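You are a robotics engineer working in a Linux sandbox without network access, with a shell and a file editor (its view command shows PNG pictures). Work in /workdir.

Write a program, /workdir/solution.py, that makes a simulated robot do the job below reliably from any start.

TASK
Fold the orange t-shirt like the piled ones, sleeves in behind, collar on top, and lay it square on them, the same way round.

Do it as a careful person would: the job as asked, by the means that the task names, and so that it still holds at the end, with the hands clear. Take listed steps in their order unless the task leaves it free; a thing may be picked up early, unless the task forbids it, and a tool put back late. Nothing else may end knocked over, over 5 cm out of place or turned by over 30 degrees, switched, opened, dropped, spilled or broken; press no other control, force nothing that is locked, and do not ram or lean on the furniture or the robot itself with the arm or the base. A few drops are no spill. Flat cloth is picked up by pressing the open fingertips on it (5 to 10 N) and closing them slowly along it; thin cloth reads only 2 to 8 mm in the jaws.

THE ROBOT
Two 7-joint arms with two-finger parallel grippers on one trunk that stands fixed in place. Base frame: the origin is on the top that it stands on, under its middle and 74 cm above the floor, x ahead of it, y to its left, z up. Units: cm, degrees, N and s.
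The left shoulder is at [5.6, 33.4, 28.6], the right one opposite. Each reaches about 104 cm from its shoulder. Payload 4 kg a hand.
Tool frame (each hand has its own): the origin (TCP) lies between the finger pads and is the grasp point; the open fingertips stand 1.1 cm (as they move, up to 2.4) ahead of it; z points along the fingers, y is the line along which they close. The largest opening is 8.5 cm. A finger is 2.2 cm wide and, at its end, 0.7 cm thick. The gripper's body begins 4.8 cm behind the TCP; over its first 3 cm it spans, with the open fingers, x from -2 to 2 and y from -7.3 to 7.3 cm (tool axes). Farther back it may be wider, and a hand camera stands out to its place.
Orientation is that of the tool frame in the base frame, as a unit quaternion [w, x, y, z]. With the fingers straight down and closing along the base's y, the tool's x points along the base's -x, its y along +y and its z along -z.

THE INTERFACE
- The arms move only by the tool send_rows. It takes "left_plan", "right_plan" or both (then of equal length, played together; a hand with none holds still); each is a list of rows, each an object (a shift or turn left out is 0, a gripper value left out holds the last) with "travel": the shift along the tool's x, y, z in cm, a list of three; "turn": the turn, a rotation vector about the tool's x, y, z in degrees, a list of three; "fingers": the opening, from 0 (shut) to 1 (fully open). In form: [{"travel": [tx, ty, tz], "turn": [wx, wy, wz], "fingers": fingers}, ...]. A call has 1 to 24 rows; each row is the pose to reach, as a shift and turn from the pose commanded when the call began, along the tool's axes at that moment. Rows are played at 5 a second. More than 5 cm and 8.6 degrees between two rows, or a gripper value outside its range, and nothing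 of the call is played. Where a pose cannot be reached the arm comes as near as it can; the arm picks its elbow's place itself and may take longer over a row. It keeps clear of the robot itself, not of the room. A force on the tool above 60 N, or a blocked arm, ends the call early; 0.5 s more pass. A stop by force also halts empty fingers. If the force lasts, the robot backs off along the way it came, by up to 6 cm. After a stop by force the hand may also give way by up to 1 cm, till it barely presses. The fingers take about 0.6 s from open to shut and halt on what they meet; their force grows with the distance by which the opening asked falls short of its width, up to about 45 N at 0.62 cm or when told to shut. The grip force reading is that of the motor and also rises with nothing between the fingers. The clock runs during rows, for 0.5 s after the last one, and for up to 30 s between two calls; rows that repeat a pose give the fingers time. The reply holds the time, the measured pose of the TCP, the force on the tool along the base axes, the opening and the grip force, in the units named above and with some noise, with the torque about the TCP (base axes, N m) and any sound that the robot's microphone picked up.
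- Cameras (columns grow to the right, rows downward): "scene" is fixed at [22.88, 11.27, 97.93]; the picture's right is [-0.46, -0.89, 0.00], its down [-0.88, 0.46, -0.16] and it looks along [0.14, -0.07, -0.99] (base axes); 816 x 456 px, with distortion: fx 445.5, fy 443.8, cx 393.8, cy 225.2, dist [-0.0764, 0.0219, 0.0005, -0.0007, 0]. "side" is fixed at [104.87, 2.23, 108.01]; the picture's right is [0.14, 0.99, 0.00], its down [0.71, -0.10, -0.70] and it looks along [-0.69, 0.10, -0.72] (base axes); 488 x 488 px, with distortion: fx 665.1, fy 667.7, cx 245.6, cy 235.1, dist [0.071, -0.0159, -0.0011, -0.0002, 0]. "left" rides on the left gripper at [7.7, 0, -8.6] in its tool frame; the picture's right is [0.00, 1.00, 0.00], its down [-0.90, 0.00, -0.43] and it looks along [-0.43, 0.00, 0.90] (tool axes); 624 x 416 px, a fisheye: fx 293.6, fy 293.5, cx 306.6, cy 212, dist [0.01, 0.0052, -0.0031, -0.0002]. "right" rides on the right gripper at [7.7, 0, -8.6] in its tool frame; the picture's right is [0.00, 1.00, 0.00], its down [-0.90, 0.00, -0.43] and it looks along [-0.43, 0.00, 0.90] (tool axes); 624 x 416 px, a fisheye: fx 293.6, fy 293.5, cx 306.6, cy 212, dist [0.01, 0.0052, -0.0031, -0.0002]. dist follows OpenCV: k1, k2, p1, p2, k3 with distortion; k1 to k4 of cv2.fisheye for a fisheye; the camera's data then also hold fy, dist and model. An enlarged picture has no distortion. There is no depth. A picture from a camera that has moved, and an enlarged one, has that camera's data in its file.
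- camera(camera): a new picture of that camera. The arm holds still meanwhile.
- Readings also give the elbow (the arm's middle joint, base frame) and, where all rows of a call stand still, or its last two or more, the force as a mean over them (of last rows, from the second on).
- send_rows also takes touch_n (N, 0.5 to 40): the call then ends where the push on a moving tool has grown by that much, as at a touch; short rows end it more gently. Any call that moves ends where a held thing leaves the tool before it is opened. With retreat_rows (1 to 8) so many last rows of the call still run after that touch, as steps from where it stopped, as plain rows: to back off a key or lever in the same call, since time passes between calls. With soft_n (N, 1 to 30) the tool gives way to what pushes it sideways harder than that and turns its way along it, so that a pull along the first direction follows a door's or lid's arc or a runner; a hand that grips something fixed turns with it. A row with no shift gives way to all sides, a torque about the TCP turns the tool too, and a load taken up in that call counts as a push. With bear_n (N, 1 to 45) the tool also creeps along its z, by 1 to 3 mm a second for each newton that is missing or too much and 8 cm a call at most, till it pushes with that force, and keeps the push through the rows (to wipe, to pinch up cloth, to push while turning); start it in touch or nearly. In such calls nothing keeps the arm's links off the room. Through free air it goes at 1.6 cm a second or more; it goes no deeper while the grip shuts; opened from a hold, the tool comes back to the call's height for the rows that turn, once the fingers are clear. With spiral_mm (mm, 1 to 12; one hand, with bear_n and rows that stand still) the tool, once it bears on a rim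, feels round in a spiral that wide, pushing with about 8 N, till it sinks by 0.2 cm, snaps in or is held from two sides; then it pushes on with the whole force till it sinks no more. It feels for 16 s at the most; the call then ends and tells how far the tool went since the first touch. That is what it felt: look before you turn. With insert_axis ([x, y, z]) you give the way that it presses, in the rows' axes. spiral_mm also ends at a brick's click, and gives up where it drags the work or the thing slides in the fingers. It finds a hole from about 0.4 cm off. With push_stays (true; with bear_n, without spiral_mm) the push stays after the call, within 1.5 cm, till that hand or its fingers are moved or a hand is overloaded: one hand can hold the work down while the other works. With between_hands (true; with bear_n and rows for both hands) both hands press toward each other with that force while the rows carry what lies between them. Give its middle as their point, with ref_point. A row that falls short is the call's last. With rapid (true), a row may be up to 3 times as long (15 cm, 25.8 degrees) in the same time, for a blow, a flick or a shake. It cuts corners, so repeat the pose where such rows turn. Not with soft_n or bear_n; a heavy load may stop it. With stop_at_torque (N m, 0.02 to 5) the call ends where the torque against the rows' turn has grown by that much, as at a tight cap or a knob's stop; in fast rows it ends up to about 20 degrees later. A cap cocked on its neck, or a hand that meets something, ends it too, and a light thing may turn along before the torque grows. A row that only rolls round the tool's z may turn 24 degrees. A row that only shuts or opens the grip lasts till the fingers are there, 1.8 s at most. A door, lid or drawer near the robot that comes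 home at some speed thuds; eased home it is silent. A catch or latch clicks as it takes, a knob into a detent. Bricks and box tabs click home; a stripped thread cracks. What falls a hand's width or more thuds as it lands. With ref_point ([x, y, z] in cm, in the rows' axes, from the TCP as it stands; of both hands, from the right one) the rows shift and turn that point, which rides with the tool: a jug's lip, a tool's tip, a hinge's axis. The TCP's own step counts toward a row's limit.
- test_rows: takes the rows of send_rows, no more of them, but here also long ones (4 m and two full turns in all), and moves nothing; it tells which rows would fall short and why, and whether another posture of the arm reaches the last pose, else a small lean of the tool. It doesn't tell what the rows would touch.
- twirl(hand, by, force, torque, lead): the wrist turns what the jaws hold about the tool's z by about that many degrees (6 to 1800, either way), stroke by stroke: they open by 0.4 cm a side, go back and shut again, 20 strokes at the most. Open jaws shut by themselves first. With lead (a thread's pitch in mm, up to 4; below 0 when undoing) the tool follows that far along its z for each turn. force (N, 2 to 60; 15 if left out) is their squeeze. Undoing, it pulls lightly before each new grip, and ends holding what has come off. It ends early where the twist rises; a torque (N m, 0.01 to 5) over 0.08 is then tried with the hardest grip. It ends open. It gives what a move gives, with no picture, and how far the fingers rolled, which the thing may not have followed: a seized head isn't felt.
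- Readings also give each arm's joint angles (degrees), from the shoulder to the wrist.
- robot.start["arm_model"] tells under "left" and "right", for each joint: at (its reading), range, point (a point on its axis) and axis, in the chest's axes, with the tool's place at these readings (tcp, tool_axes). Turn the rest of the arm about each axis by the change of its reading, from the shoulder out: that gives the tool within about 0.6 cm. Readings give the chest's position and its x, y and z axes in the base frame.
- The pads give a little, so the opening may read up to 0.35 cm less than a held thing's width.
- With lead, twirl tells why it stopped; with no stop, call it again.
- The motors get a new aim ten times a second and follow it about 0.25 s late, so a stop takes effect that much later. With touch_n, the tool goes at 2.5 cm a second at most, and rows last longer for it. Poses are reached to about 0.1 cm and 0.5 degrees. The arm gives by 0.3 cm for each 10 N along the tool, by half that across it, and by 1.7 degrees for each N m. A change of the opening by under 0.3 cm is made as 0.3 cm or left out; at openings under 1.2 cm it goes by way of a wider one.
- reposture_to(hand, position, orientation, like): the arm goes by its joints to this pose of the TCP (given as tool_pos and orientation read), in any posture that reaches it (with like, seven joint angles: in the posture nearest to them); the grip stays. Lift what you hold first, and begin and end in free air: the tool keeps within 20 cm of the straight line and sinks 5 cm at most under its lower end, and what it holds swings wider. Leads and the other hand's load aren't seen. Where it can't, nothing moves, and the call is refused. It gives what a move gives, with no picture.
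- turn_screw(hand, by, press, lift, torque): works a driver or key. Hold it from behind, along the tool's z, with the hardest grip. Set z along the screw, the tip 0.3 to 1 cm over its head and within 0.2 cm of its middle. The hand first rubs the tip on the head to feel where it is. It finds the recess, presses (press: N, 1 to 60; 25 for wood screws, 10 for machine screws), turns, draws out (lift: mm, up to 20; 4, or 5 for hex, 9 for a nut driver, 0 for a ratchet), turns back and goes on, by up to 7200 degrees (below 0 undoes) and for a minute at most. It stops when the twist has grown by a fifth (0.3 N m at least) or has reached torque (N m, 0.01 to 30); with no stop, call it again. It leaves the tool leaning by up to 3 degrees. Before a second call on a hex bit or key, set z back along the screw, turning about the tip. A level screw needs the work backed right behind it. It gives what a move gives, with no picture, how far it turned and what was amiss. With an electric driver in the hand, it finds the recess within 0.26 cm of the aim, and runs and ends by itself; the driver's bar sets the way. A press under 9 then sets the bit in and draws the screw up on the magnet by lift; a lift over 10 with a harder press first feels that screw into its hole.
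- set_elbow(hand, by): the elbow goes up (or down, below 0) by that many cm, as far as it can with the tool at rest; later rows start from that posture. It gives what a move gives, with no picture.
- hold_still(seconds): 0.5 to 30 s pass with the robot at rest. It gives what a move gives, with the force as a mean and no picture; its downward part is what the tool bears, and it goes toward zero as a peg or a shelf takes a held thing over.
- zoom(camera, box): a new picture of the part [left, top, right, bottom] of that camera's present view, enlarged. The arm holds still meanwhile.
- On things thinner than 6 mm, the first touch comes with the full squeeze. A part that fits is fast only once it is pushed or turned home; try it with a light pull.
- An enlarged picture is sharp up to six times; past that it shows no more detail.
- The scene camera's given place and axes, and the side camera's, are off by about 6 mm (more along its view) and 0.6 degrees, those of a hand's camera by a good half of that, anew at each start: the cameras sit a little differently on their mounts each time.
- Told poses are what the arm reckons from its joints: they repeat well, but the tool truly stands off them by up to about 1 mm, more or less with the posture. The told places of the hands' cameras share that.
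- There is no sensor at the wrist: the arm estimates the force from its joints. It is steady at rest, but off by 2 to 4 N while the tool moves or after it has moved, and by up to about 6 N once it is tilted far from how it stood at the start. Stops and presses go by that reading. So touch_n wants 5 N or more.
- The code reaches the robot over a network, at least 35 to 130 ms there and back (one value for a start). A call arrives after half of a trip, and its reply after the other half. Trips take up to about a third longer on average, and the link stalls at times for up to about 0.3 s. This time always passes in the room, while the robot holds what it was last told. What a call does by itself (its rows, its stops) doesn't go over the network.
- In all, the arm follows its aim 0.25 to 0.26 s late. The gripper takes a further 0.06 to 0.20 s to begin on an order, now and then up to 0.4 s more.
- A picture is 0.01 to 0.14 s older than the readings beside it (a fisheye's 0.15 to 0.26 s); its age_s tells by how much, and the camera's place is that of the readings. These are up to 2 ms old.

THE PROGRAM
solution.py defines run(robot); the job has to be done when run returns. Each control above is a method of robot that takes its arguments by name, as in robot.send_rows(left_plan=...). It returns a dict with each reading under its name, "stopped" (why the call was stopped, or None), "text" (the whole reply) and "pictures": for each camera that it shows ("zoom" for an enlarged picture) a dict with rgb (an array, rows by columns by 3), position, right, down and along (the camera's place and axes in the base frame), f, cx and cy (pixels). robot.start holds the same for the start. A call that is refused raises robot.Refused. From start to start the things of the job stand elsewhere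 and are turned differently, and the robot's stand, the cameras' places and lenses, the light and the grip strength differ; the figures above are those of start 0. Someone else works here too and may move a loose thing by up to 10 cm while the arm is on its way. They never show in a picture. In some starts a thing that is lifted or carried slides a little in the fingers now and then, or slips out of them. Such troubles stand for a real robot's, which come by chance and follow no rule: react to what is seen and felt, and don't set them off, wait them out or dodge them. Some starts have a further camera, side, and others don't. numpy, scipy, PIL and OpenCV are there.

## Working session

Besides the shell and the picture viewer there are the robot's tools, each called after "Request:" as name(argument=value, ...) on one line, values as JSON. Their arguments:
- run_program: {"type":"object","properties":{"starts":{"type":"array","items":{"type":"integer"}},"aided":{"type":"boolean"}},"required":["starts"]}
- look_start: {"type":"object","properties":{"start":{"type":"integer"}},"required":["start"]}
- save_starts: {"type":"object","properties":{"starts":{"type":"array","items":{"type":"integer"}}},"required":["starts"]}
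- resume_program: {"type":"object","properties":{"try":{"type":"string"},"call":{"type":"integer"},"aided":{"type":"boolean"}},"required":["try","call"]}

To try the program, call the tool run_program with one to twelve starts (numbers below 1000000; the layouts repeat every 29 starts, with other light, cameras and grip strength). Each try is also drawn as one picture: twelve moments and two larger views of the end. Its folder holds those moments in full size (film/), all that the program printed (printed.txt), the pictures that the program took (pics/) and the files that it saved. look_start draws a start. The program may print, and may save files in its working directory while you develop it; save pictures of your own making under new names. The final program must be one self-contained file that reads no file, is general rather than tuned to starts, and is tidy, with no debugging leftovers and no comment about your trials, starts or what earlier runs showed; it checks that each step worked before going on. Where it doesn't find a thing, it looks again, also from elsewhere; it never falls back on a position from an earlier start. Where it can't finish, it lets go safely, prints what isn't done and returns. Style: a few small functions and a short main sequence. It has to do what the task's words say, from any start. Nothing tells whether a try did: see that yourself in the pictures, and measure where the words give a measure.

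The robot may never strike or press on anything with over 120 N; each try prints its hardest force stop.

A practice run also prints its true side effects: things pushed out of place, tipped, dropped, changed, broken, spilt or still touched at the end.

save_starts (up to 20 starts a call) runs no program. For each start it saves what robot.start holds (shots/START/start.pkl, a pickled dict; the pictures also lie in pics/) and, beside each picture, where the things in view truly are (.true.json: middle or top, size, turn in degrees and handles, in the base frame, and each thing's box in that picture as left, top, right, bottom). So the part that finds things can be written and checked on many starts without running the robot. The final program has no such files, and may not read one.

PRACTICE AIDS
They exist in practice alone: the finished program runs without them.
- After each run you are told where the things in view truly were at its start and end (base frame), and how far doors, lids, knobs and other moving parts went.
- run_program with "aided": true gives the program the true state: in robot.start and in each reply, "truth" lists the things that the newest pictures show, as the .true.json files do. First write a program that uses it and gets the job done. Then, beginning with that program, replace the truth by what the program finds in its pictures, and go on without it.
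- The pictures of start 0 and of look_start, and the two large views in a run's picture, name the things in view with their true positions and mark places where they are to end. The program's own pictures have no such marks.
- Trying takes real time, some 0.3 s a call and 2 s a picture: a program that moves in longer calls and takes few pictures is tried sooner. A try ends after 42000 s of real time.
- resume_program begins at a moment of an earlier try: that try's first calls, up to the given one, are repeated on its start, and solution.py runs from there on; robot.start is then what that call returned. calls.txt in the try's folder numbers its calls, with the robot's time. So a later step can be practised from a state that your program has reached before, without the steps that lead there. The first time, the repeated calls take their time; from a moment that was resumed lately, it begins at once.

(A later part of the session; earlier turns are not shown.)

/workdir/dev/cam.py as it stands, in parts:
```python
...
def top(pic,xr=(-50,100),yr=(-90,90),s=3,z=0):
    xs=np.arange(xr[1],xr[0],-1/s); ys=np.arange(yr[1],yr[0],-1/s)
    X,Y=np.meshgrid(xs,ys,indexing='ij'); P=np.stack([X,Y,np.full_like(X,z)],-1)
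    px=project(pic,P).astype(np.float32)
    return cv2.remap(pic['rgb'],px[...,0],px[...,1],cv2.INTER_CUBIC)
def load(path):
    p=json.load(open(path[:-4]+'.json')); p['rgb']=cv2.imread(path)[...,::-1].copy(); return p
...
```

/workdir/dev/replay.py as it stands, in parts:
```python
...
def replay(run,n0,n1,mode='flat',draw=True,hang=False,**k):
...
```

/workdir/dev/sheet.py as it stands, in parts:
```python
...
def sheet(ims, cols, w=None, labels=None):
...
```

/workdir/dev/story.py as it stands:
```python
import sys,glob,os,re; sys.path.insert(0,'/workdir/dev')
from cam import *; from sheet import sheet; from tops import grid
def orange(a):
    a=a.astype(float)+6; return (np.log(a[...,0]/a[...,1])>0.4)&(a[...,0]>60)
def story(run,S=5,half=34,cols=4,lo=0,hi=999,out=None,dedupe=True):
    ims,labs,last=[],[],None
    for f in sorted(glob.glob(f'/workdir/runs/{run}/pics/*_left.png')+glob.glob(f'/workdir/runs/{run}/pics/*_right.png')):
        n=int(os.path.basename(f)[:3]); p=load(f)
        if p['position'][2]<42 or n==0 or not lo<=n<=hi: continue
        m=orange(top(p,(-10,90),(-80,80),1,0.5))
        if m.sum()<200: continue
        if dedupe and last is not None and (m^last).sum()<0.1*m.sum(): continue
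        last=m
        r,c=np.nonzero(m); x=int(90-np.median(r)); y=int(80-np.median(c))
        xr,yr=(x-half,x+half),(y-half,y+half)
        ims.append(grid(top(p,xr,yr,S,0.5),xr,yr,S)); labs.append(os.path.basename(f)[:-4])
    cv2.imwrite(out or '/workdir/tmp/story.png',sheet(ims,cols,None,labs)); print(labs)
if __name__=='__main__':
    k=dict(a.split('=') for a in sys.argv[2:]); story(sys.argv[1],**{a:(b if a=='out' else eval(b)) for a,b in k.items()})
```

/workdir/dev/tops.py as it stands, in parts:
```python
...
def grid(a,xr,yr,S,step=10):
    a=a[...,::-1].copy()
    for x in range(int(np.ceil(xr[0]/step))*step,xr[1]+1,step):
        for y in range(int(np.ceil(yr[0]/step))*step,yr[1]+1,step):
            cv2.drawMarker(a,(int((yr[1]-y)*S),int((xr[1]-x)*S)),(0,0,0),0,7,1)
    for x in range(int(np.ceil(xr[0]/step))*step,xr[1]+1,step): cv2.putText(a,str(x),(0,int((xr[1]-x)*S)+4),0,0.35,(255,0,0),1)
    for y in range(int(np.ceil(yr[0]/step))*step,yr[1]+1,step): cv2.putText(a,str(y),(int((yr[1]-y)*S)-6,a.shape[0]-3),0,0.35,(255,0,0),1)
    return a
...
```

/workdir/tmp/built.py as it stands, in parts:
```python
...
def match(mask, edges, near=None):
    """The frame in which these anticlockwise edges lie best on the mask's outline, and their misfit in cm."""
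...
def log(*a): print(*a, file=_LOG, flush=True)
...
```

View /workdir/start0/pics/000_scene.png

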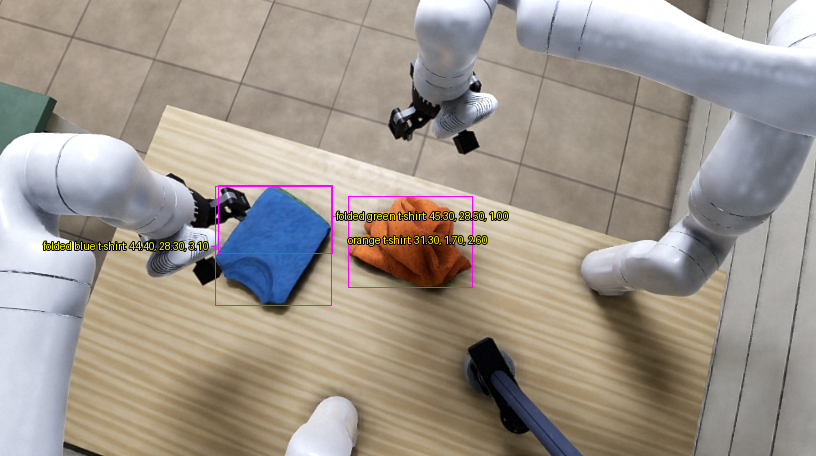

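```bash
cd /workdir; python3 dev/story.py 013_start12 S=5.5 half=34 lo=5 out=tmp/st12.png; python3 dev/story.py 013_start20 S=5.5 half=34 lo=5 out=tmp/st20.png; ls runs/013_start12 runs/013_start12/film; cat dev/cam.py dev/tops.py dev/sheet.py; python3 -c "
import json;print(json.dumps(json.load(open('shots/0/pics/000_scene.true.json')))[:2500])"
```

```text
['005_left', '006_right', '008_right', '011_left', '030_left', '047_right', '068_left', '087_left', '104_left', '121_left', '138_left', '140_right']
['005_left', '006_right', '008_left', '010_right', '028_right', '050_right', '070_right', '088_right', '105_right', '120_right', '134_right']
runs/013_start12:
calls.txt
film
film.png
log.txt
pics
printed.txt
solution.py

runs/013_start12/film:
00_0s.png
01_22s.png
02_42s.png
03_67s.png
04_87s.png
05_110s.png
06_136s.png
07_152s.png
08_186s.png
09_218s.png
10_265s.png
11_269s.png
import numpy as np, cv2, json, pickle
def project(pic, P):
    P=np.asarray(P,float); d=P-np.asarray(pic['position'])
    x=d@np.asarray(pic['right']); y=d@np.asarray(pic['down']); z=d@np.asarray(pic['along'])
    fy=pic.get('fy',pic['f']); k=pic.get('dist'); 
    if pic.get('model')=='fisheye':
        r=np.hypot(x,y)+1e-9; t=np.arctan2(r,z); t2=t*t
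        td=t*(1+t2*(k[0]+t2*(k[1]+t2*(k[2]+t2*k[3]))))
        u,v=x/r*td,y/r*td; ok=t<1.15
    else:
        ok=z>1; z=np.maximum(z,1e-3); u,v=x/z,y/z; r2=u*u+v*v; ok&=r2<2.0
        if k is not None and len(k):
            s=1+r2*(k[0]+r2*(k[1]+r2*k[4]))
            u,v=u*s+2*k[2]*u*v+k[3]*(r2+2*u*u), v*s+k[2]*(r2+2*v*v)+2*k[3]*u*v
    px=np.stack([u*pic['f']+pic['cx'],v*fy+pic['cy']],-1)
    return np.where(ok[...,None],px,-1e4)
def top(pic,xr=(-50,100),yr=(-90,90),s=3,z=0):
    xs=np.arange(xr[1],xr[0],-1/s); ys=np.arange(yr[1],yr[0],-1/s)
    X,Y=np.meshgrid(xs,ys,indexing='ij'); P=np.stack([X,Y,np.full_like(X,z)],-1)
    px=project(pic,P).astype(np.float32)
    return cv2.remap(pic['rgb'],px[...,0],px[...,1],cv2.INTER_CUBIC)
def load(path):
    p=json.load(open(path[:-4]+'.json')); p['rgb']=cv2.imread(path)[...,::-1].copy(); return p
def start(i): return pickle.load(open(f'/workdir/shots/{i}/start.pkl','rb'))
import sys,glob; sys.path.insert(0,'/workdir/dev')
from cam import *; from sheet import sheet
def grid(a,xr,yr,S,step=10):
    a=a[...,::-1].copy()
    for x in range(int(np.ceil(xr[0]/step))*step,xr[1]+1,step):
        for y in range(int(np.ceil(yr[0]/step))*step,yr[1]+1,step):
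            cv2.drawMarker(a,(int((yr[1]-y)*S),int((xr[1]-x)*S)),(0,0,0),0,7,1)
    for x in range(int(np.ceil(xr[0]/step))*step,xr[1]+1,step): cv2.putText(a,str(x),(0,int((xr[1]-x)*S)+4),0,0.35,(255,0,0),1)
    for y in range(int(np.ceil(yr[0]/step))*step,yr[1]+1,step): cv2.putText(a,str(y),(int((yr[1]-y)*S)-6,a.shape[0]-3),0,0.35,(255,0,0),1)
    return a
if __name__=='__main__':
    out,cols,S=sys.argv[1],int(sys.argv[2]),float(sys.argv[3]); xr=tuple(map(int,sys.argv[4].split(','))); yr=tuple(map(int,sys.argv[5].split(',')))
    fs=sys.argv[6:]
    cv2.imwrite(out,sheet([grid(top(load(f),xr,yr,S,0.5),xr,yr,S) for f in fs],cols,None,[f.split('/')[1].split('start')[-1]+' '+f.split('/')[-1][:-4] for f in fs]))
import sys, cv2, numpy as np
def sheet(ims, cols, w=None, labels=None):
    if w: ims=[cv2.resize(i,(w,int(i.shape[0]*w/i.shape[1])),interpolation=cv2.INTER_AREA) for i in ims]
    H=max(i.shape[0] for i in ims); W=max(i.shape[1] for i in ims)
    rows=(len(ims)+cols-1)//cols
    out=np.zeros((rows*H,cols*W,3),np.uint8)
    for k,i in enumerate(ims):
        r,c=divmod(k,cols); out[r*H:r*H+i.shape[0],c*W:c*W+i.shape[1]]=i
        if labels: cv2.putText(out,str(labels[k]),(c*W+4,r*H+16),0,0.55,(0,0,0),3); cv2.putText(out,str(labels[k]),(c*W+4,r*H+16),0,0.55,(0,255,255),1)
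    return out
if __name__=='__main__':
    out,cols,w=sys.argv[1],int(sys.argv[2]),int(sys.argv[3]); fs=sys.argv[4:]
    cv2.imwrite(out,sheet([cv2.imread(f) for f in fs],cols,w,[f.split('/')[-1][:-4] if 'shots' not in f else f.split('/')[1] for f in fs]))
{"time_s": 0.0, "things": [{"name": "orange t-shirt", "centre": [31.3, 1.7, 2.6], "corners": [[20.0, 0.1, 0.8], [32.9, -9.9, 0.5], [41.1, -0.6, 3.1], [35.3, 14.5, 0.7]], "top_z": 7.3, "own_corners": [[31.2, 3.6, 0.1], [27.4, -2.0, 0.1], [25.1, -5.5, 0.5], [35.2, 10.8, 0.1]], "lies_open": 0.24, "neck": [21.0, -3.3, 0.1], "box": [348, 196, 472, 287]}, {"name": "folded blue t-shirt", "centre": [44.4, 28.3, 3.1], "size": [18.9, 22.9, 2.1], "yaw": 28.0, "tilt": 0, "foot_top_z": [2.1, 4.2], "box": [215, 186, 331, 305]}, {"name": "folded green t-shirt", "centre": [45.3, 28.5, 1.0], "size": [18.9, 22.9, 2.1], "yaw": 26.0, "tilt": 0, "foot_top_z": [-0.2, 2.2], "box": [218, 185, 332, 253]}]}
```

View /workdir/tmp/st12.png

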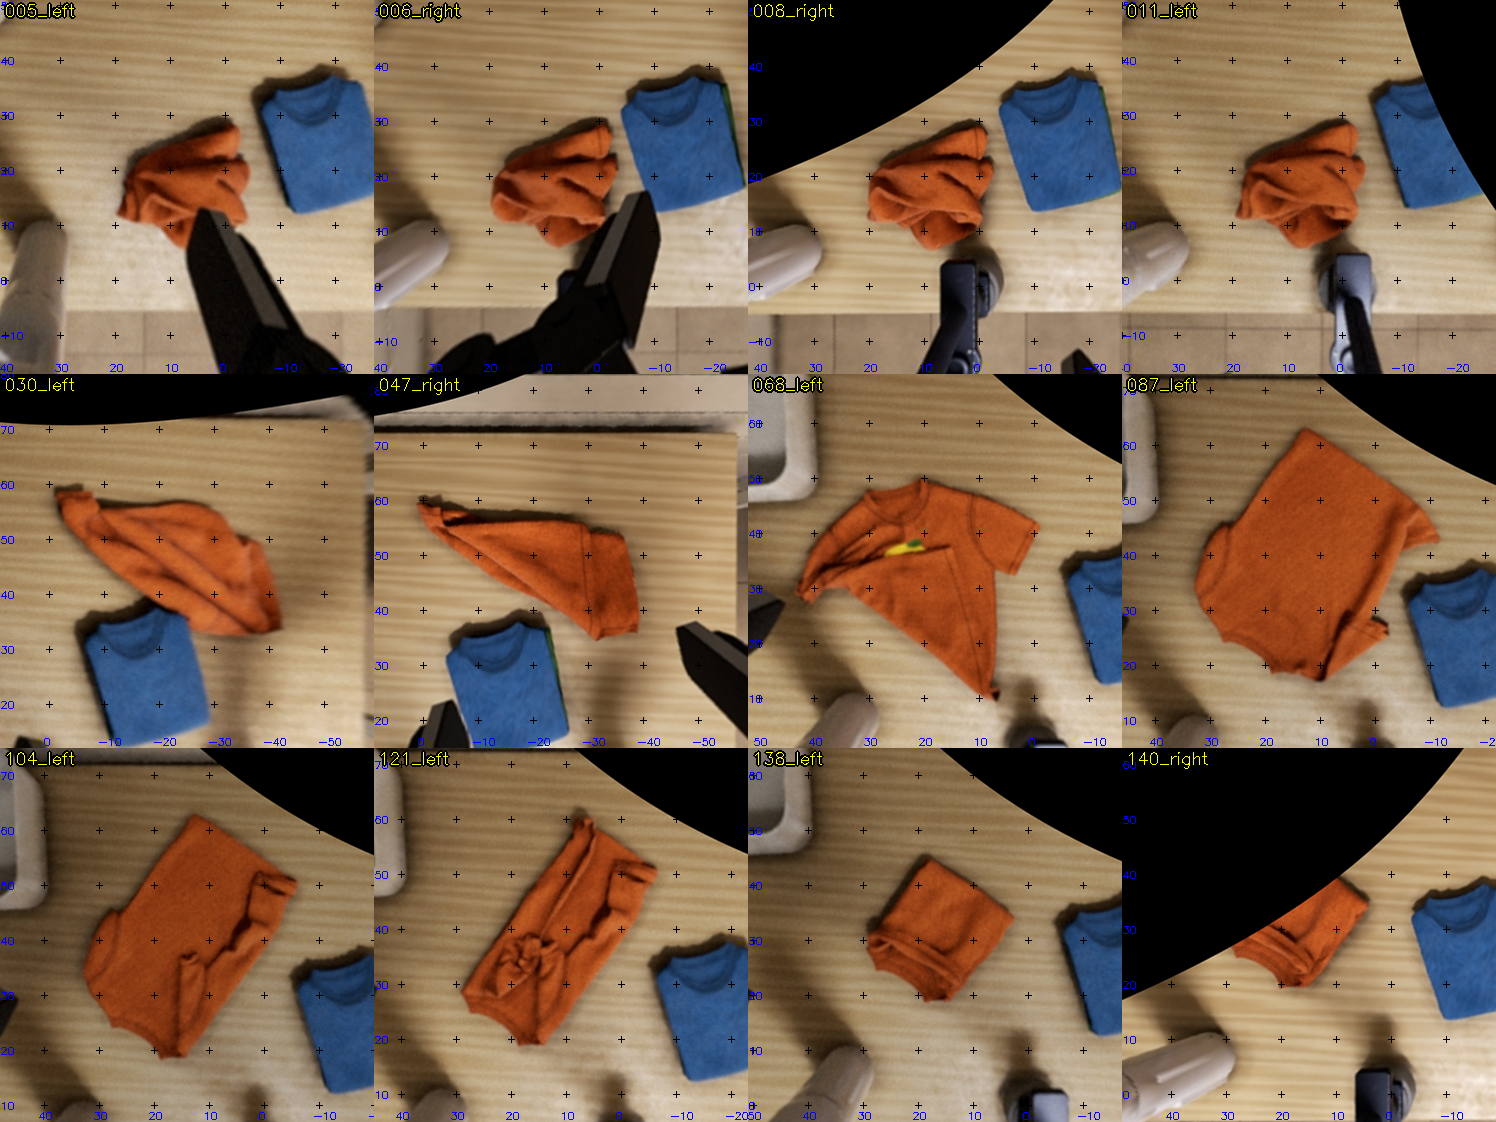

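View /workdir/tmp/st20.png

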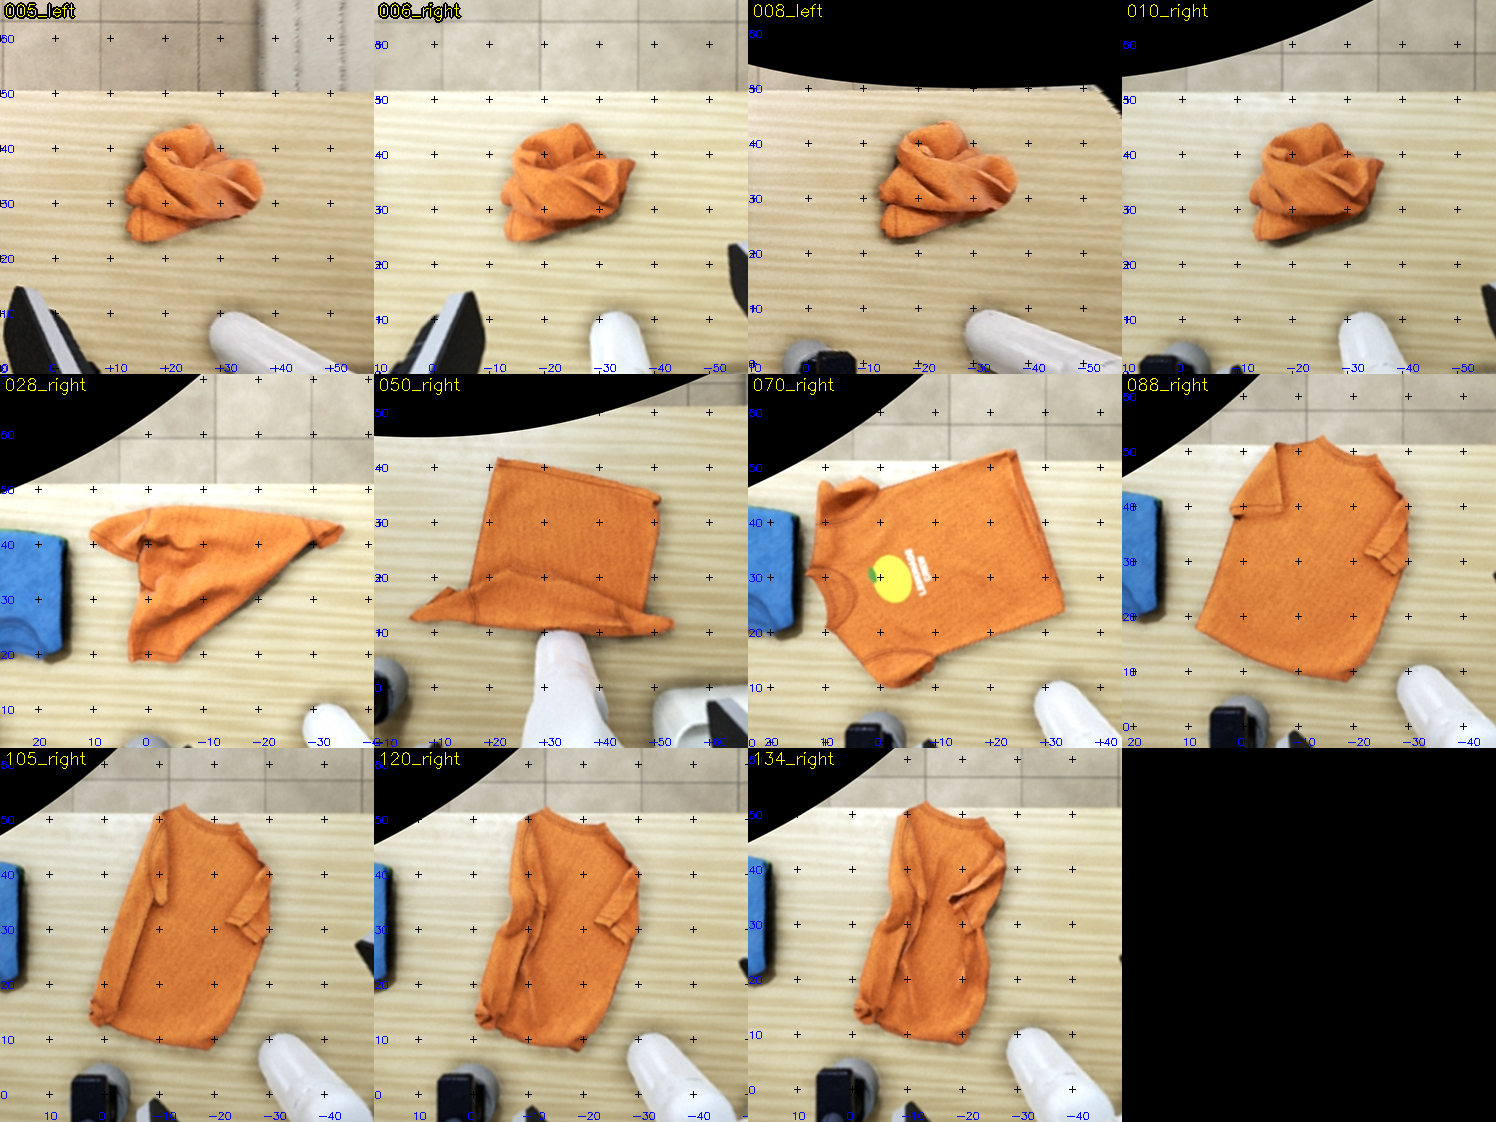

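```bash
cd /workdir; for s in 12 20; do echo == $s; grep -E "fold_over|transfer|spread" runs/013_start$s/log.txt | grep -vE "travel|scene|side  *TRUTH|check_unm" | sed -E 's/ q\[[^]]*\]//g; s/!! None.*//; s/ TRUTH.*//' | cut -c1-210 | grep -E "press_and_close|carry" | tail -32; done
```

```text
== 12
59 t127.8 w2130 spread/pinch/press_and_close  | l [43,33.8,0.3,100.7,-1.3,6.7] F[-1,-1,2] w2.95 ff0 !! stopped in row 1 (left hand): the force on the tool changed by as much as was asked; the commanded pose now
60 t129.3 w2171 spread/pinch/press_and_close  | r [46.7,14.2,0.3,100.8,-1.5,6.9] F[0,-1,2] w3.05 ff0 !! stopped in row 1 (right hand): the force on the tool changed by as much as was asked; the commanded pose n
61 t135.8 w2351 spread/pinch/press_and_close  | l [41.7,33.5,0.3,100.6,-1.1,6.6] F[1,-1,3] w0.36 ff3 | r [45.5,14,0.3,100.8,-1.5,6.9] F[2,-1,3] w0.31 ff9 
62 t140.4 w2462 lay_flat/spread/carry  | l [64.7,8.5,37.9,60.2,22,0.2] F[-1,0,-0] w0.19 ff21 | r [54.6,-8.7,37.9,60,9,4.9] F[-0,0,-0] w0.29 ff8 
65 t144.2 w2570 lay_flat/spread/carry  | l [29.8,28.8,1.1,60,-9,-15.3] F[1,-2,1] w0.19 ff22 | r [19.8,11.5,1.2,60.1,0,0] F[1,-0,0] w0.29 ff8 
77 t163.4 w2712 fold_over/pinch/press_and_close  | l [26,-0.5,0.3,-34.6,-1.5,1.1] F[0,-1,2] w2.95 ff0 !! stopped in row 1 (left hand): the force on the tool changed by as much as was asked; the commanded pose n
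78 t164.8 w2749 fold_over/pinch/press_and_close  | r [44.2,-10.3,0.4,-34.9,0,0.1] F[0,-1,3] w2.95 ff0 !! stopped in row 1 (right hand): the force on the tool changed by as much as was asked; the commanded pose 
79 t171.3 w2951 fold_over/pinch/press_and_close  | l [26.8,0.5,0.4,-34.6,-1.5,1.1] F[-0,-2,2] w0.41 ff6 | r [44.9,-9.4,0.4,-35,0.2,0.3] F[-1,-1,3] w0.43 ff5 
80 t175.1 w3069 fold_side/fold_over/carry  | l [35.4,13.1,1.2,-34.6,-1.5,1.1] F[-1,-1,1] w0.41 ff5 | r [51,-0.5,1.3,-34.6,-0.1,-0.1] F[-1,-1,3] w0.43 ff5 
92 t193.8 w3220 fold_over/pinch/press_and_close  | l [42,29.4,0.5,-32.8,-3.1,1.7] F[-2,-1,3] w3.0 ff0 !! stopped in row 1 (left hand): the force on the tool changed by as much as was asked; the commanded pose n
93 t195.3 w3251 fold_over/pinch/press_and_close  | r [60.3,13.5,0.5,-7.8,12.1,-1.5] F[-0,-1,1] w3.07 ff0 !! stopped in row 1 (right hand): the force on the tool changed by as much as was asked; the commanded po
94 t201.9 w3425 fold_over/pinch/press_and_close  | l [41.4,28.3,0.6,-32.7,-2.7,1.6] F[1,-0,3] w0.43 ff8 | r [60,12.2,0.6,-7.8,12.1,-1.5] F[-1,0,2] w0.41 ff8 
95 t204.1 w3491 fold_side/fold_over/carry  | l [34.9,18.5,1.3,-32.9,-3.2,1.8] F[1,-1,2] w0.43 ff7 | r [57.5,8,1.3,-7.8,0.2,-0] F[-0,0,1] w0.41 ff8 
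107 t221.0 w3655 fold_over/pinch/press_and_close  | l [58.1,6.3,1,55.2,-10.1,-14.5] F[0,-1,2] w3.07 ff0 !! stopped in row 1 (left hand): the force on the tool changed by as much as was asked; the commanded pose
108 t222.6 w3693 fold_over/pinch/press_and_close  | r [50.1,-4.7,0.7,55.4,5.9,8.7] F[0,-1,2] w3.05 ff1 !! stopped in row 1 (right hand): the force on the tool changed by as much as was asked; the commanded pose
109 t229.1 w3907 fold_over/pinch/press_and_close  | l [57.1,7,1.1,55.4,-10.1,-14.5] F[1,-0,3] w0.36 ff4 | r [49.1,-4,0.7,55.3,6.1,8.9] F[-1,-2,5] w0.43 ff2 
110 t233.1 w4025 pile_up/fold_over/carry  | l [30.3,25.6,2,54.9,-11.2,-16.2] F[1,-2,1] w0.36 ff4 | r [22.7,14.3,2,55.2,5,7] F[1,-2,1] w0.19 ff22 
122 t252.4 w4228 transfer/pinch/press_and_close  | l [29.2,27.5,1.3,31.4,-18,-10.8] F[0,-2,3] w3.0 ff0 !! stopped in row 1 (left hand): the force on the tool changed by as much as was asked; the commanded pose 
123 t254.2 w4291 transfer/pinch/press_and_close  | r [21.1,15.8,0.8,56.3,5,7.1] F[0,-1,3] w3.0 ff0 !! stopped in row 1 (right hand): the force on the tool changed by as much as was asked; the commanded pose now
124 t260.8 w4556 transfer/pinch/press_and_close  | l [29.8,26.5,1.3,31.2,-17.9,-10.7] F[0,-0,3] w0.43 ff5 | r [22.2,15.1,0.9,56.4,4.8,7.3] F[1,-0,4] w0.48 ff4 
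125 t265.1 w4704 pile_up/transfer/carry  | l [10.8,-12.3,24.8,81.1,-24.8,-43.3] F[0,-1,-0] w0.36 ff4 | r [14.2,-25.2,24.6,105.4,-18.9,11.2] F[0,-0,-1] w0.24 ff21 
128 t269.0 w4829 pile_up/transfer/carry  | l [30.5,-6.7,5.7,80.5,-2.6,-15.6] F[-1,-1,1] w0.41 ff4 | r [34,-19.6,5.7,105.6,-3.3,11.6] F[0,-1,0] w0.24 ff22 
== 20
45 t99.1 w2026 spread/pinch/press_and_close  | l [39.4,-23.8,0.2,52.5,-0.1,-0.1] F[0,-1,2] w3.07 ff0 !! stopped in row 1 (left hand): the force on the tool changed by as much as was asked; the commanded pose no
46 t100.5 w2053 spread/pinch/press_and_close  | r [33.7,-49.7,0.4,52.7,-9.6,-12.3] F[0,-1,2] w3.04 ff0 !! stopped in row 1 (right hand): the force on the tool changed by as much as was asked; the commanded pose
47 t107.0 w2242 spread/pinch/press_and_close  | l [38.5,-23.1,0.3,52.5,0.1,-0.1] F[0,-1,4] w0.23 ff12 | r [32.7,-48.9,0.5,52.9,-9.5,-12.3] F[1,-2,2] w0.32 ff10 
48 t114.0 w2383 lay_flat/spread/carry  | l [35.3,17.4,41,-4.9,10,0] F[-1,-2,1] w0.23 ff12 | r [10.5,8.5,40.7,-5,0.2,-0.4] F[1,-3,-1] w0.32 ff10 
51 t119.5 w2529 lay_flat/spread/carry  | l [49.9,-22.9,0.9,-4.9,6.9,-0.5] F[1,-1,0] w0.23 ff12 | r [24.8,-32,0.8,-5,-17.4,1.6] F[2,-2,-1] w0.29 ff8 
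61 t137.3 w2644 spread/pinch/press_and_close  | l [36.6,10.5,0.2,-5.3,-1.7,0.2] F[0,0,3] w3.04 ff0 !! stopped in row 1 (left hand): the force on the tool changed by as much as was asked; the commanded pose now 
62 t138.7 w2674 spread/pinch/press_and_close  | r [17.1,3.7,0.2,19.8,-1.6,-0.9] F[1,-2,2] w2.99 ff1 !! stopped in row 1 (right hand): the force on the tool changed by as much as was asked; the commanded pose no
63 t145.3 w2855 spread/pinch/press_and_close  | l [36.5,9.3,0.2,-5.3,-1.6,0.2] F[1,-1,3] w0.23 ff14 | r [17.6,2.6,0.3,19.9,-1.6,-0.6] F[-0,-1,3] w0.35 ff44 
64 t150.0 w3119 lay_flat/spread/carry  | l [10.9,5.6,38,45.1,-0.1,0.2] F[0,-0,1] w0.23 ff13 | r [3.9,-13,37.9,69.9,0.1,-0.2] F[1,0,0] w0.35 ff44 
67 t154.4 w3283 lay_flat/spread/carry  | l [48.3,-8.4,1.1,44.9,-1.2,-1.2] F[-0,0,1] w0.23 ff13 | r [41.6,-26.8,0.9,70,-0.7,-1.4] F[0,0,1] w0.35 ff43 
79 t171.5 w3406 fold_over/pinch/press_and_close  | l [18.6,7.1,0.5,-19.5,-8.4,2.7] F[1,0,4] w2.99 ff0 !! stopped in row 1 (left hand): the force on the tool changed by as much as was asked; the commanded pose n
80 t172.9 w3441 fold_over/pinch/press_and_close  | r [40.3,0.6,0.4,-19.3,0.2,-0] F[1,-2,0] w2.99 ff0 !! stopped in row 1 (right hand): the force on the tool changed by as much as was asked; the commanded pose n
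81 t179.4 w3667 fold_over/pinch/press_and_close  | l [18.1,5.8,0.5,-19.5,-8.5,2.7] F[1,0,4] w0.23 ff17 | r [39.8,-0.7,0.5,-19.3,0.2,0.1] F[1,0,3] w0.41 ff14 
82 t181.7 w3747 fold_side/fold_over/carry  | l [15.7,-1.4,1.3,-19.3,-1.5,0.8] F[1,-1,1] w0.23 ff17 | r [36.7,-9.8,1.3,-19.8,-0.4,-0.2] F[2,-1,-1] w0.41 ff13 
92 t195.3 w3893 fold_over/pinch/press_and_close  | l [15.5,1.3,0.6,-13.8,-6.9,1.5] F[0,1,4] w2.96 ff0 !! stopped in row 1 (left hand): the force on the tool changed by as much as was asked; the commanded pose n
93 t196.6 w3938 fold_over/pinch/press_and_close  | r [33,-3.9,0.6,-14.2,-11.9,3.1] F[1,-3,-1] w2.99 ff0 !! stopped in row 1 (right hand): the force on the tool changed by as much as was asked; the commanded pos
94 t203.2 w4178 fold_over/pinch/press_and_close  | l [15.1,0.1,0.8,-13.8,-7,1.7] F[1,1,3] w0.32 ff17 | r [32.7,-5.1,0.7,-14.1,-11.9,3.2] F[-0,-0,0] w0.29 ff44 
95 t204.5 w4229 fold_side/fold_over/carry  | l [14,-4.4,1.3,-14.3,1.9,-0.7] F[0,1,3] w0.32 ff16 | r [31.9,-8.3,1.3,-14,-5.2,1.3] F[2,0,-1] w0.29 ff44 
105 t224.0 w4410 fold_over/pinch/press_and_close  | l [29.1,-28.2,0.4,-194.3,0,0] F[-0,0,4] w3.04 ff0 !! stopped in row 1 (left hand): the force on the tool changed by as much as was asked; the commanded pose n
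106 t226.3 w4488 fold_over/pinch/press_and_close  | l [29.3,-26.9,0.5,-193.9,-0.4,-0.1] F[-1,-1,3] w0.52 ff44 
107 t227.7 w4532 fold_side/fold_over/carry  | l [30.4,-23.3,1.3,-194.5,0.4,0.1] F[-0,-0,2] w0.52 ff45 | r [32.6,-37.7,44,-9.7,10.1,-0.1] F[2,-1,0] w3.04 ff0 
119 t247.3 w4706 fold_over/pinch/press_and_close  | l [9.6,-19.8,0.3,-197.5,4.8,-1.7] F[0,0,3] w3.04 ff0 !! stopped in row 1 (left hand): the force on the tool changed by as much as was asked; the commanded pos
120 t248.7 w4742 fold_over/pinch/press_and_close  | r [23.4,-23.6,0.6,-17.5,-18.5,6.1] F[1,-1,1] w2.96 ff0 !! stopped in row 1 (right hand): the force on the tool changed by as much as was asked; the commanded 
121 t251.1 w4802 fold_over/pinch/press_and_close  | l [10,-18.6,0.4,-197.6,4.8,-1.9] F[-1,-1,2] w0.49 ff43 | r [23.7,-22.4,0.6,-17.1,-18.4,6] F[1,-1,4] w0.29 ff43 
122 t252.4 w4838 fold_side/fold_over/carry  | l [11.9,-12,1.4,-197.2,1.6,-0.1] F[-1,-1,2] w0.49 ff44 | r [25.5,-16.6,1.3,-17.7,-11.4,3.4] F[2,-2,-1] w0.29 ff43 
```

```bash
cd /workdir; cat > tmp/z.py <<'E'
import sys; sys.path.insert(0,'/workdir/dev')
from cam import *; from sheet import sheet; from tops import grid
ims=[]
for f,x,y in (('013_start12/pics/104_left',40,14),('013_start12/pics/121_left',40,12),('013_start20/pics/105_right',31,-13)):
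    xr,yr=(x-26,x+26),(y-22,y+22); ims.append(grid(top(load(f'/workdir/runs/{f}.png'),xr,yr,11,0.5),xr,yr,11))
cv2.imwrite('/workdir/tmp/a.png',sheet(ims,3))
E
python3 tmp/z.py
```

```text
(no output)
```

View /workdir/tmp/a.png

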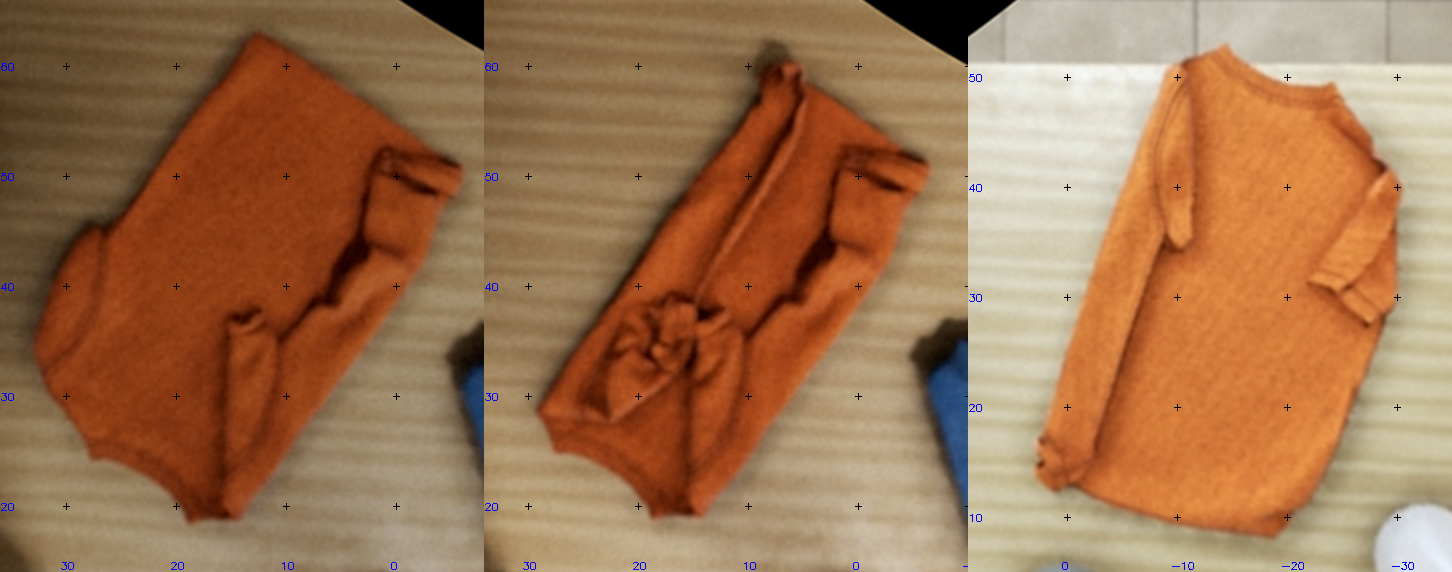

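```bash
cd /workdir; python3 - <<'E'
import re,glob
for f in sorted(glob.glob('runs/013_*/log.txt')):
    L=[l for l in open(f) if re.match(r'\d+ t',l)]; out=[]
    for a,b in zip(L,L[1:]):
        if 'press_and_close' in b and 'stopped in' not in b:
            t=lambda l:float(re.search(r' t([\d.]+)',l).group(1)); w=lambda l:float(re.search(r' w(\d+)',l).group(1))
            out.append('%s:%.1fs/%d '%(b.split()[3][:4],t(b)-t(a),w(b)-w(a))+','.join('%s/%s'%m for m in re.findall(r' w([\d.]+) ff(\d+)',b)))
    print(f[5:17],' | '.join(out))
E
grep -n "^ *\(79\|106\|121\)\b" runs/013_start20/calls.txt | cut -c1-600; head -5 runs/013_start20/calls.txt | cut -c1-300; sed -n 1,200p runs/013_start20/log.txt | sed -E 's/ q\[[^]]*\]//g; s/!! None.*//; s/ TRUTH.*//; s/ \|.*//' | grep -E "^[0-9]" | awk '{t=substr($2,2); w=substr($3,2); split($4,a,"/"); k=a[length(a)] ($5!=""?"_cam":""); T[k]+=t-pt; W[k]+=w-pw; N[k]++; pt=t; pw=w} END{for(k in T) print k,N[k],T[k],W[k]}'
```

```text
013_start10/ draw:7.0s/258 0.72/16 | open:7.1s/297 0.4/6,0.65/19 | draw:12.2s/277 0.2/29 | open:7.9s/232 0.49/29,0.43/29 | spre:6.6s/175 0.36/10,0.29/8 | spre:6.7s/209 0.4/11,0.43/4 | draw:6.9s/192 0.43/9
013_start12/ draw:2.6s/87 0.41/22 | draw:3.0s/116 0.48/22 | open:7.2s/241 0.53/22,0.19/22 | spre:6.5s/180 0.36/3,0.31/9 | fold:6.5s/202 0.41/6,0.43/5 | fold:6.6s/174 0.43/8,0.41/8 | fold:6.5s/214 0.36/4,0.43/2 | tran:6.6s/265 0.43/5,0.48/4
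013_start20/ draw:2.9s/108 0.43/44 | open:20.5s/713 0.35/11,0.49/44 | spre:6.5s/189 0.23/12,0.32/10 | spre:6.6s/181 0.23/14,0.35/44 | fold:6.5s/226 0.23/17,0.41/14 | fold:6.6s/240 0.32/17,0.29/44 | fold:2.3s/78 0.52/44 | fold:2.4s/60 0.49/43,0.29/43
013_start24/ draw:6.6s/230 0.68/13 | open:7.0s/286 0.6/10,0.64/16 | draw:6.8s/206 0.48/8 | open:7.0s/245 0.52/8,0.64/16 | draw:3.0s/89 0.84/36 | open:7.7s/293 0.32/37,1.0/35 | draw:20.5s/382 0.4/12
013_start5/l draw:6.8s/237 0.64/10 | open:2.8s/114 0.36/30,0.68/17 | draw:6.9s/222 0.64/14 | open:7.0s/253 0.44/30,0.4/11 | spre:6.7s/205 0.36/7,0.4/5 | spre:6.7s/215 0.4/7,0.48/6 | fold:6.7s/152 0.28/8,0.32/6
013_start9/l draw:6.6s/233 0.6/22 | open:16.2s/516 0.64/10,0.36/11 | spre:6.6s/155 0.44/6,0.0/33 | draw:16.0s/435 0.4/12 | open:7.6s/238 0.48/13,0.36/12 | spre:6.6s/186 0.36/12,0.2/9 | spre:6.5s/198 0.4/10,0.16/40
79:79 171.5 s send_rows
106:106 226.3 s send_rows
121:121 251.1 s send_rows
1 8.0 s reposture_to
2 15.8 s reposture_to
3 15.9 s camera
4 15.9 s camera
5 18.1 s send_rows
look_at_cam 10 0 20
travel 21 83.9 386
survey_cam 2 0 3
spread_cam 8 0 27
carry 13 45.8 1481
press_and_close 22 74.3 2273
settle 2 15.8 32
glide 7 17.6 333
stretch 1 2.1 57
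open_out_cam 4 0 16
fold_over_cam 8 0 29
check_unmoved_cam 14 0 31
draw_out_cam 4 0 15
pinch 8 12.9 141
```

```bash
cd /workdir; cat dev/replay.py tmp/c2.py; cat tmp/c3.py | head -30
```

```text
import sys; sys.path.insert(0,'/workdir/dev')
from world import *; import cam,json; from rows import recover; from sheet import sheet; from tops import grid
KEY=np.array([HALF[7],np.conj(HALF[7]),np.conj(HALF[4]),HALF[4],-1.7])
def replay(run,n0,n1,mode='flat',draw=True,hang=False,**k):
    L=recover(run); W=World(**k); c=W.c; i=int(run.split('start')[1])
    b=[t for t in json.load(open(f'/workdir/shots/{i}/pics/000_scene.true.json'))['things'] if 'blue' in t['name']][0]; W.pile=(complex(*b['centre'][:2]),np.exp(1j*np.radians(b['yaw']+90)))
    for e in L[:n0]:
        for h,(p,R) in e.get('end',{}).items(): W.h[h].set(p,R); W.h[h].w=W.h[h].wg=e['w'][h]
    T=L[n0-1]['truth']; z=T[:,0]+1j*T[:,1]; a=z[4]-(z[0]+z[1])/2; a/=abs(a); up=((z[0]-z[1])/a).imag>0; c.flat(z[4]+1.7*a,a,up)
    ims=[]; errs=[]; last=None
    for e in L[n0-1:n1]:
        if 'rows' in e and e['rows']:
            W.play(e['rows'],bool(e['touch']),.7)
            if 'press' in e['what'] and not e['touch']:
                pass
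        elif 'truth' in e and ('look_at' in e['what'] or hang and 'side' in e['pic']) and (last is None or np.abs(e['truth']-last).max()>1.5):
            last=e['truth']; mine=np.array([W.at(q) for q in KEY]); errs.append(np.linalg.norm(mine-last,axis=1))
            if draw:
                p=cam.load(e['pic'])
                if 'side' in e['pic']:
                    real=p['rgb'][...,::-1].copy(); px=cam.project(p,c.x); d=(c.x-p['position'])@np.array(p['along']); m,*A=c.draw(np.c_[px,-d],488,488); me=(real*.6).astype(np.uint8); me[m]=c.colours(*A)[:,::-1]
                    u,v=np.clip(px.mean(0).astype(int),150,338); ims.append([cv2.resize(q[v-150:v+150,u-150:u+150],(256,256)) for q in (real,me)])
                else:
                    x,y=last[:,:2].mean(0).round().astype(int); ims.append([grid(cam.top(p,(x-32,x+32),(y-32,y+32),4,.5),(x-32,x+32),(y-32,y+32),4),W.picture(centre=complex(x,y),S=4,half=32)])
    return ims,errs
CASES=[('013_start20',56,124),('013_start10',92,108),('013_start5',88,116)]
if __name__=='__main__':
    for r,a,b in CASES: print([(e['n'],e['what'].split('/')[-2][:6]) for e in recover(r) if 'look_at' in e['what'] and 'pic' in e])
import sys,time; sys.path.insert(0,'/workdir/dev')
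from replay import *
from multiprocessing import Pool
V=eval(sys.argv[1])
CASES=[('013_start20',56,87),('013_start10',92,108),('013_start5',88,116)]
def f(k):
    t=time.time(); E=[]; I=[]
    for r,a,b in CASES:
        ims,errs=replay(r,a,b,hang=True,**k); E+=errs[1:]; I+=[ims[j] for j in {20:(1,3,4),10:(1,3),5:(1,2)}[int(r[9:])] if j<len(ims)]
    print(k,round(time.time()-t),np.minimum(E,8).mean().round(2),' '.join(''.join(str(min(int(x),9)) for x in e) for e in E)); return I
R=Pool(2).map(f,V); cv2.imwrite('/workdir/tmp/a.png',sheet([a for a,b in R[0]]+[b for I in R for a,b in I],len(R[0]),220))
import sys,time; sys.path.insert(0,'/workdir/dev')
from replay import *
for r in (9,20,12,10,5): print(r,[(e['n'],e['top']) for e in recover('013_start%d'%r) if 'look_at' in e['what'] and 'top' in e])
for k in (dict(B=6),dict(B=12),dict(B=24),dict(B=12,h=1.9),dict(B=24,h=1.9),dict(B=12,h=2.55,kind='grid'),dict(B=24,h=2.55,kind='grid')):
    c=Cloth(**k); out=[]
    for d in (1,np.exp(.6j)):
        q=(c.uv+27)/d; s=-q.real; r=1.5; a=np.clip(s/r,0,np.pi); c.x[:]=np.c_[np.where(s<0,-s,-r*np.sin(a)+np.maximum(s-np.pi*r,0)),q.imag,.1+r*(1-np.cos(a))]; c.v[:]=0
        for n in range(300): c.step(.01)
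        out.append(c.x[:,2].max().round(2))
    print(k,out)
```

```bash
cd /workdir; cat > tmp/c4.py <<'E'
import sys,time; sys.path.insert(0,'/workdir/dev')
from replay import *
from multiprocessing import Pool
V=eval(sys.argv[1])
CASES=[('013_start20',56,104,(2,3)),('013_start12',56,134,(1,2,3,4))]
def f(k):
    t=time.time(); I=[]; E=[]
    for r,a,b,js in CASES[:1]:
        ims,errs=replay(r,a,b,**k); I+=ims[1:]; E+=errs[1:]
    for r,a,b in (('013_start10',92,108),('013_start5',88,116)):
        ims,errs=replay(r,a,b,**k); I+=ims[1:]; E+=errs[1:]
    print(k,round(time.time()-t),np.minimum(E,8).mean().round(2),' '.join(''.join(str(min(int(x),9)) for x in e) for e in E)); return I
R=Pool(2).map(f,V); cv2.imwrite('/workdir/tmp/a.png',sheet([a for a,b in R[0]]+[b for I in R for a,b in I],len(R[0]),230))
E
timeout 550 python3 tmp/c4.py "[dict(B=2,KCOMP=1,h=2.55,kind='grid'),dict(B=5,KCOMP=1,h=2.55,kind='grid'),dict(B=2,KCOMP=1,h=2.5),dict(B=4,KCOMP=.1,h=2.3),dict(B=2,KCOMP=1,h=2.0,kind='grid'),dict(B=4)]"
```

```text
{'B': 2, 'KCOMP': 1, 'h': 2.55, 'kind': 'grid'} 11 6.89 99984 99983 99985 99444 89772
{'B': 4, 'KCOMP': 0.1, 'h': 2.3} 15 5.15 11595 25397 26497 51392 64585
{'B': 4} 16 4.66 11836 18426 15726 52382 33936
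{'B': 5, 'KCOMP': 1, 'h': 2.55, 'kind': 'grid'} 10 6.7 99893 99896 99999 34683 56462
{'B': 2, 'KCOMP': 1, 'h': 2.5} 12 6.85 92995 99995 59996 59993 79954
{'B': 2, 'KCOMP': 1, 'h': 2.0, 'kind': 'grid'} 20 5.75 47554 59639 49649 16772 35665
```

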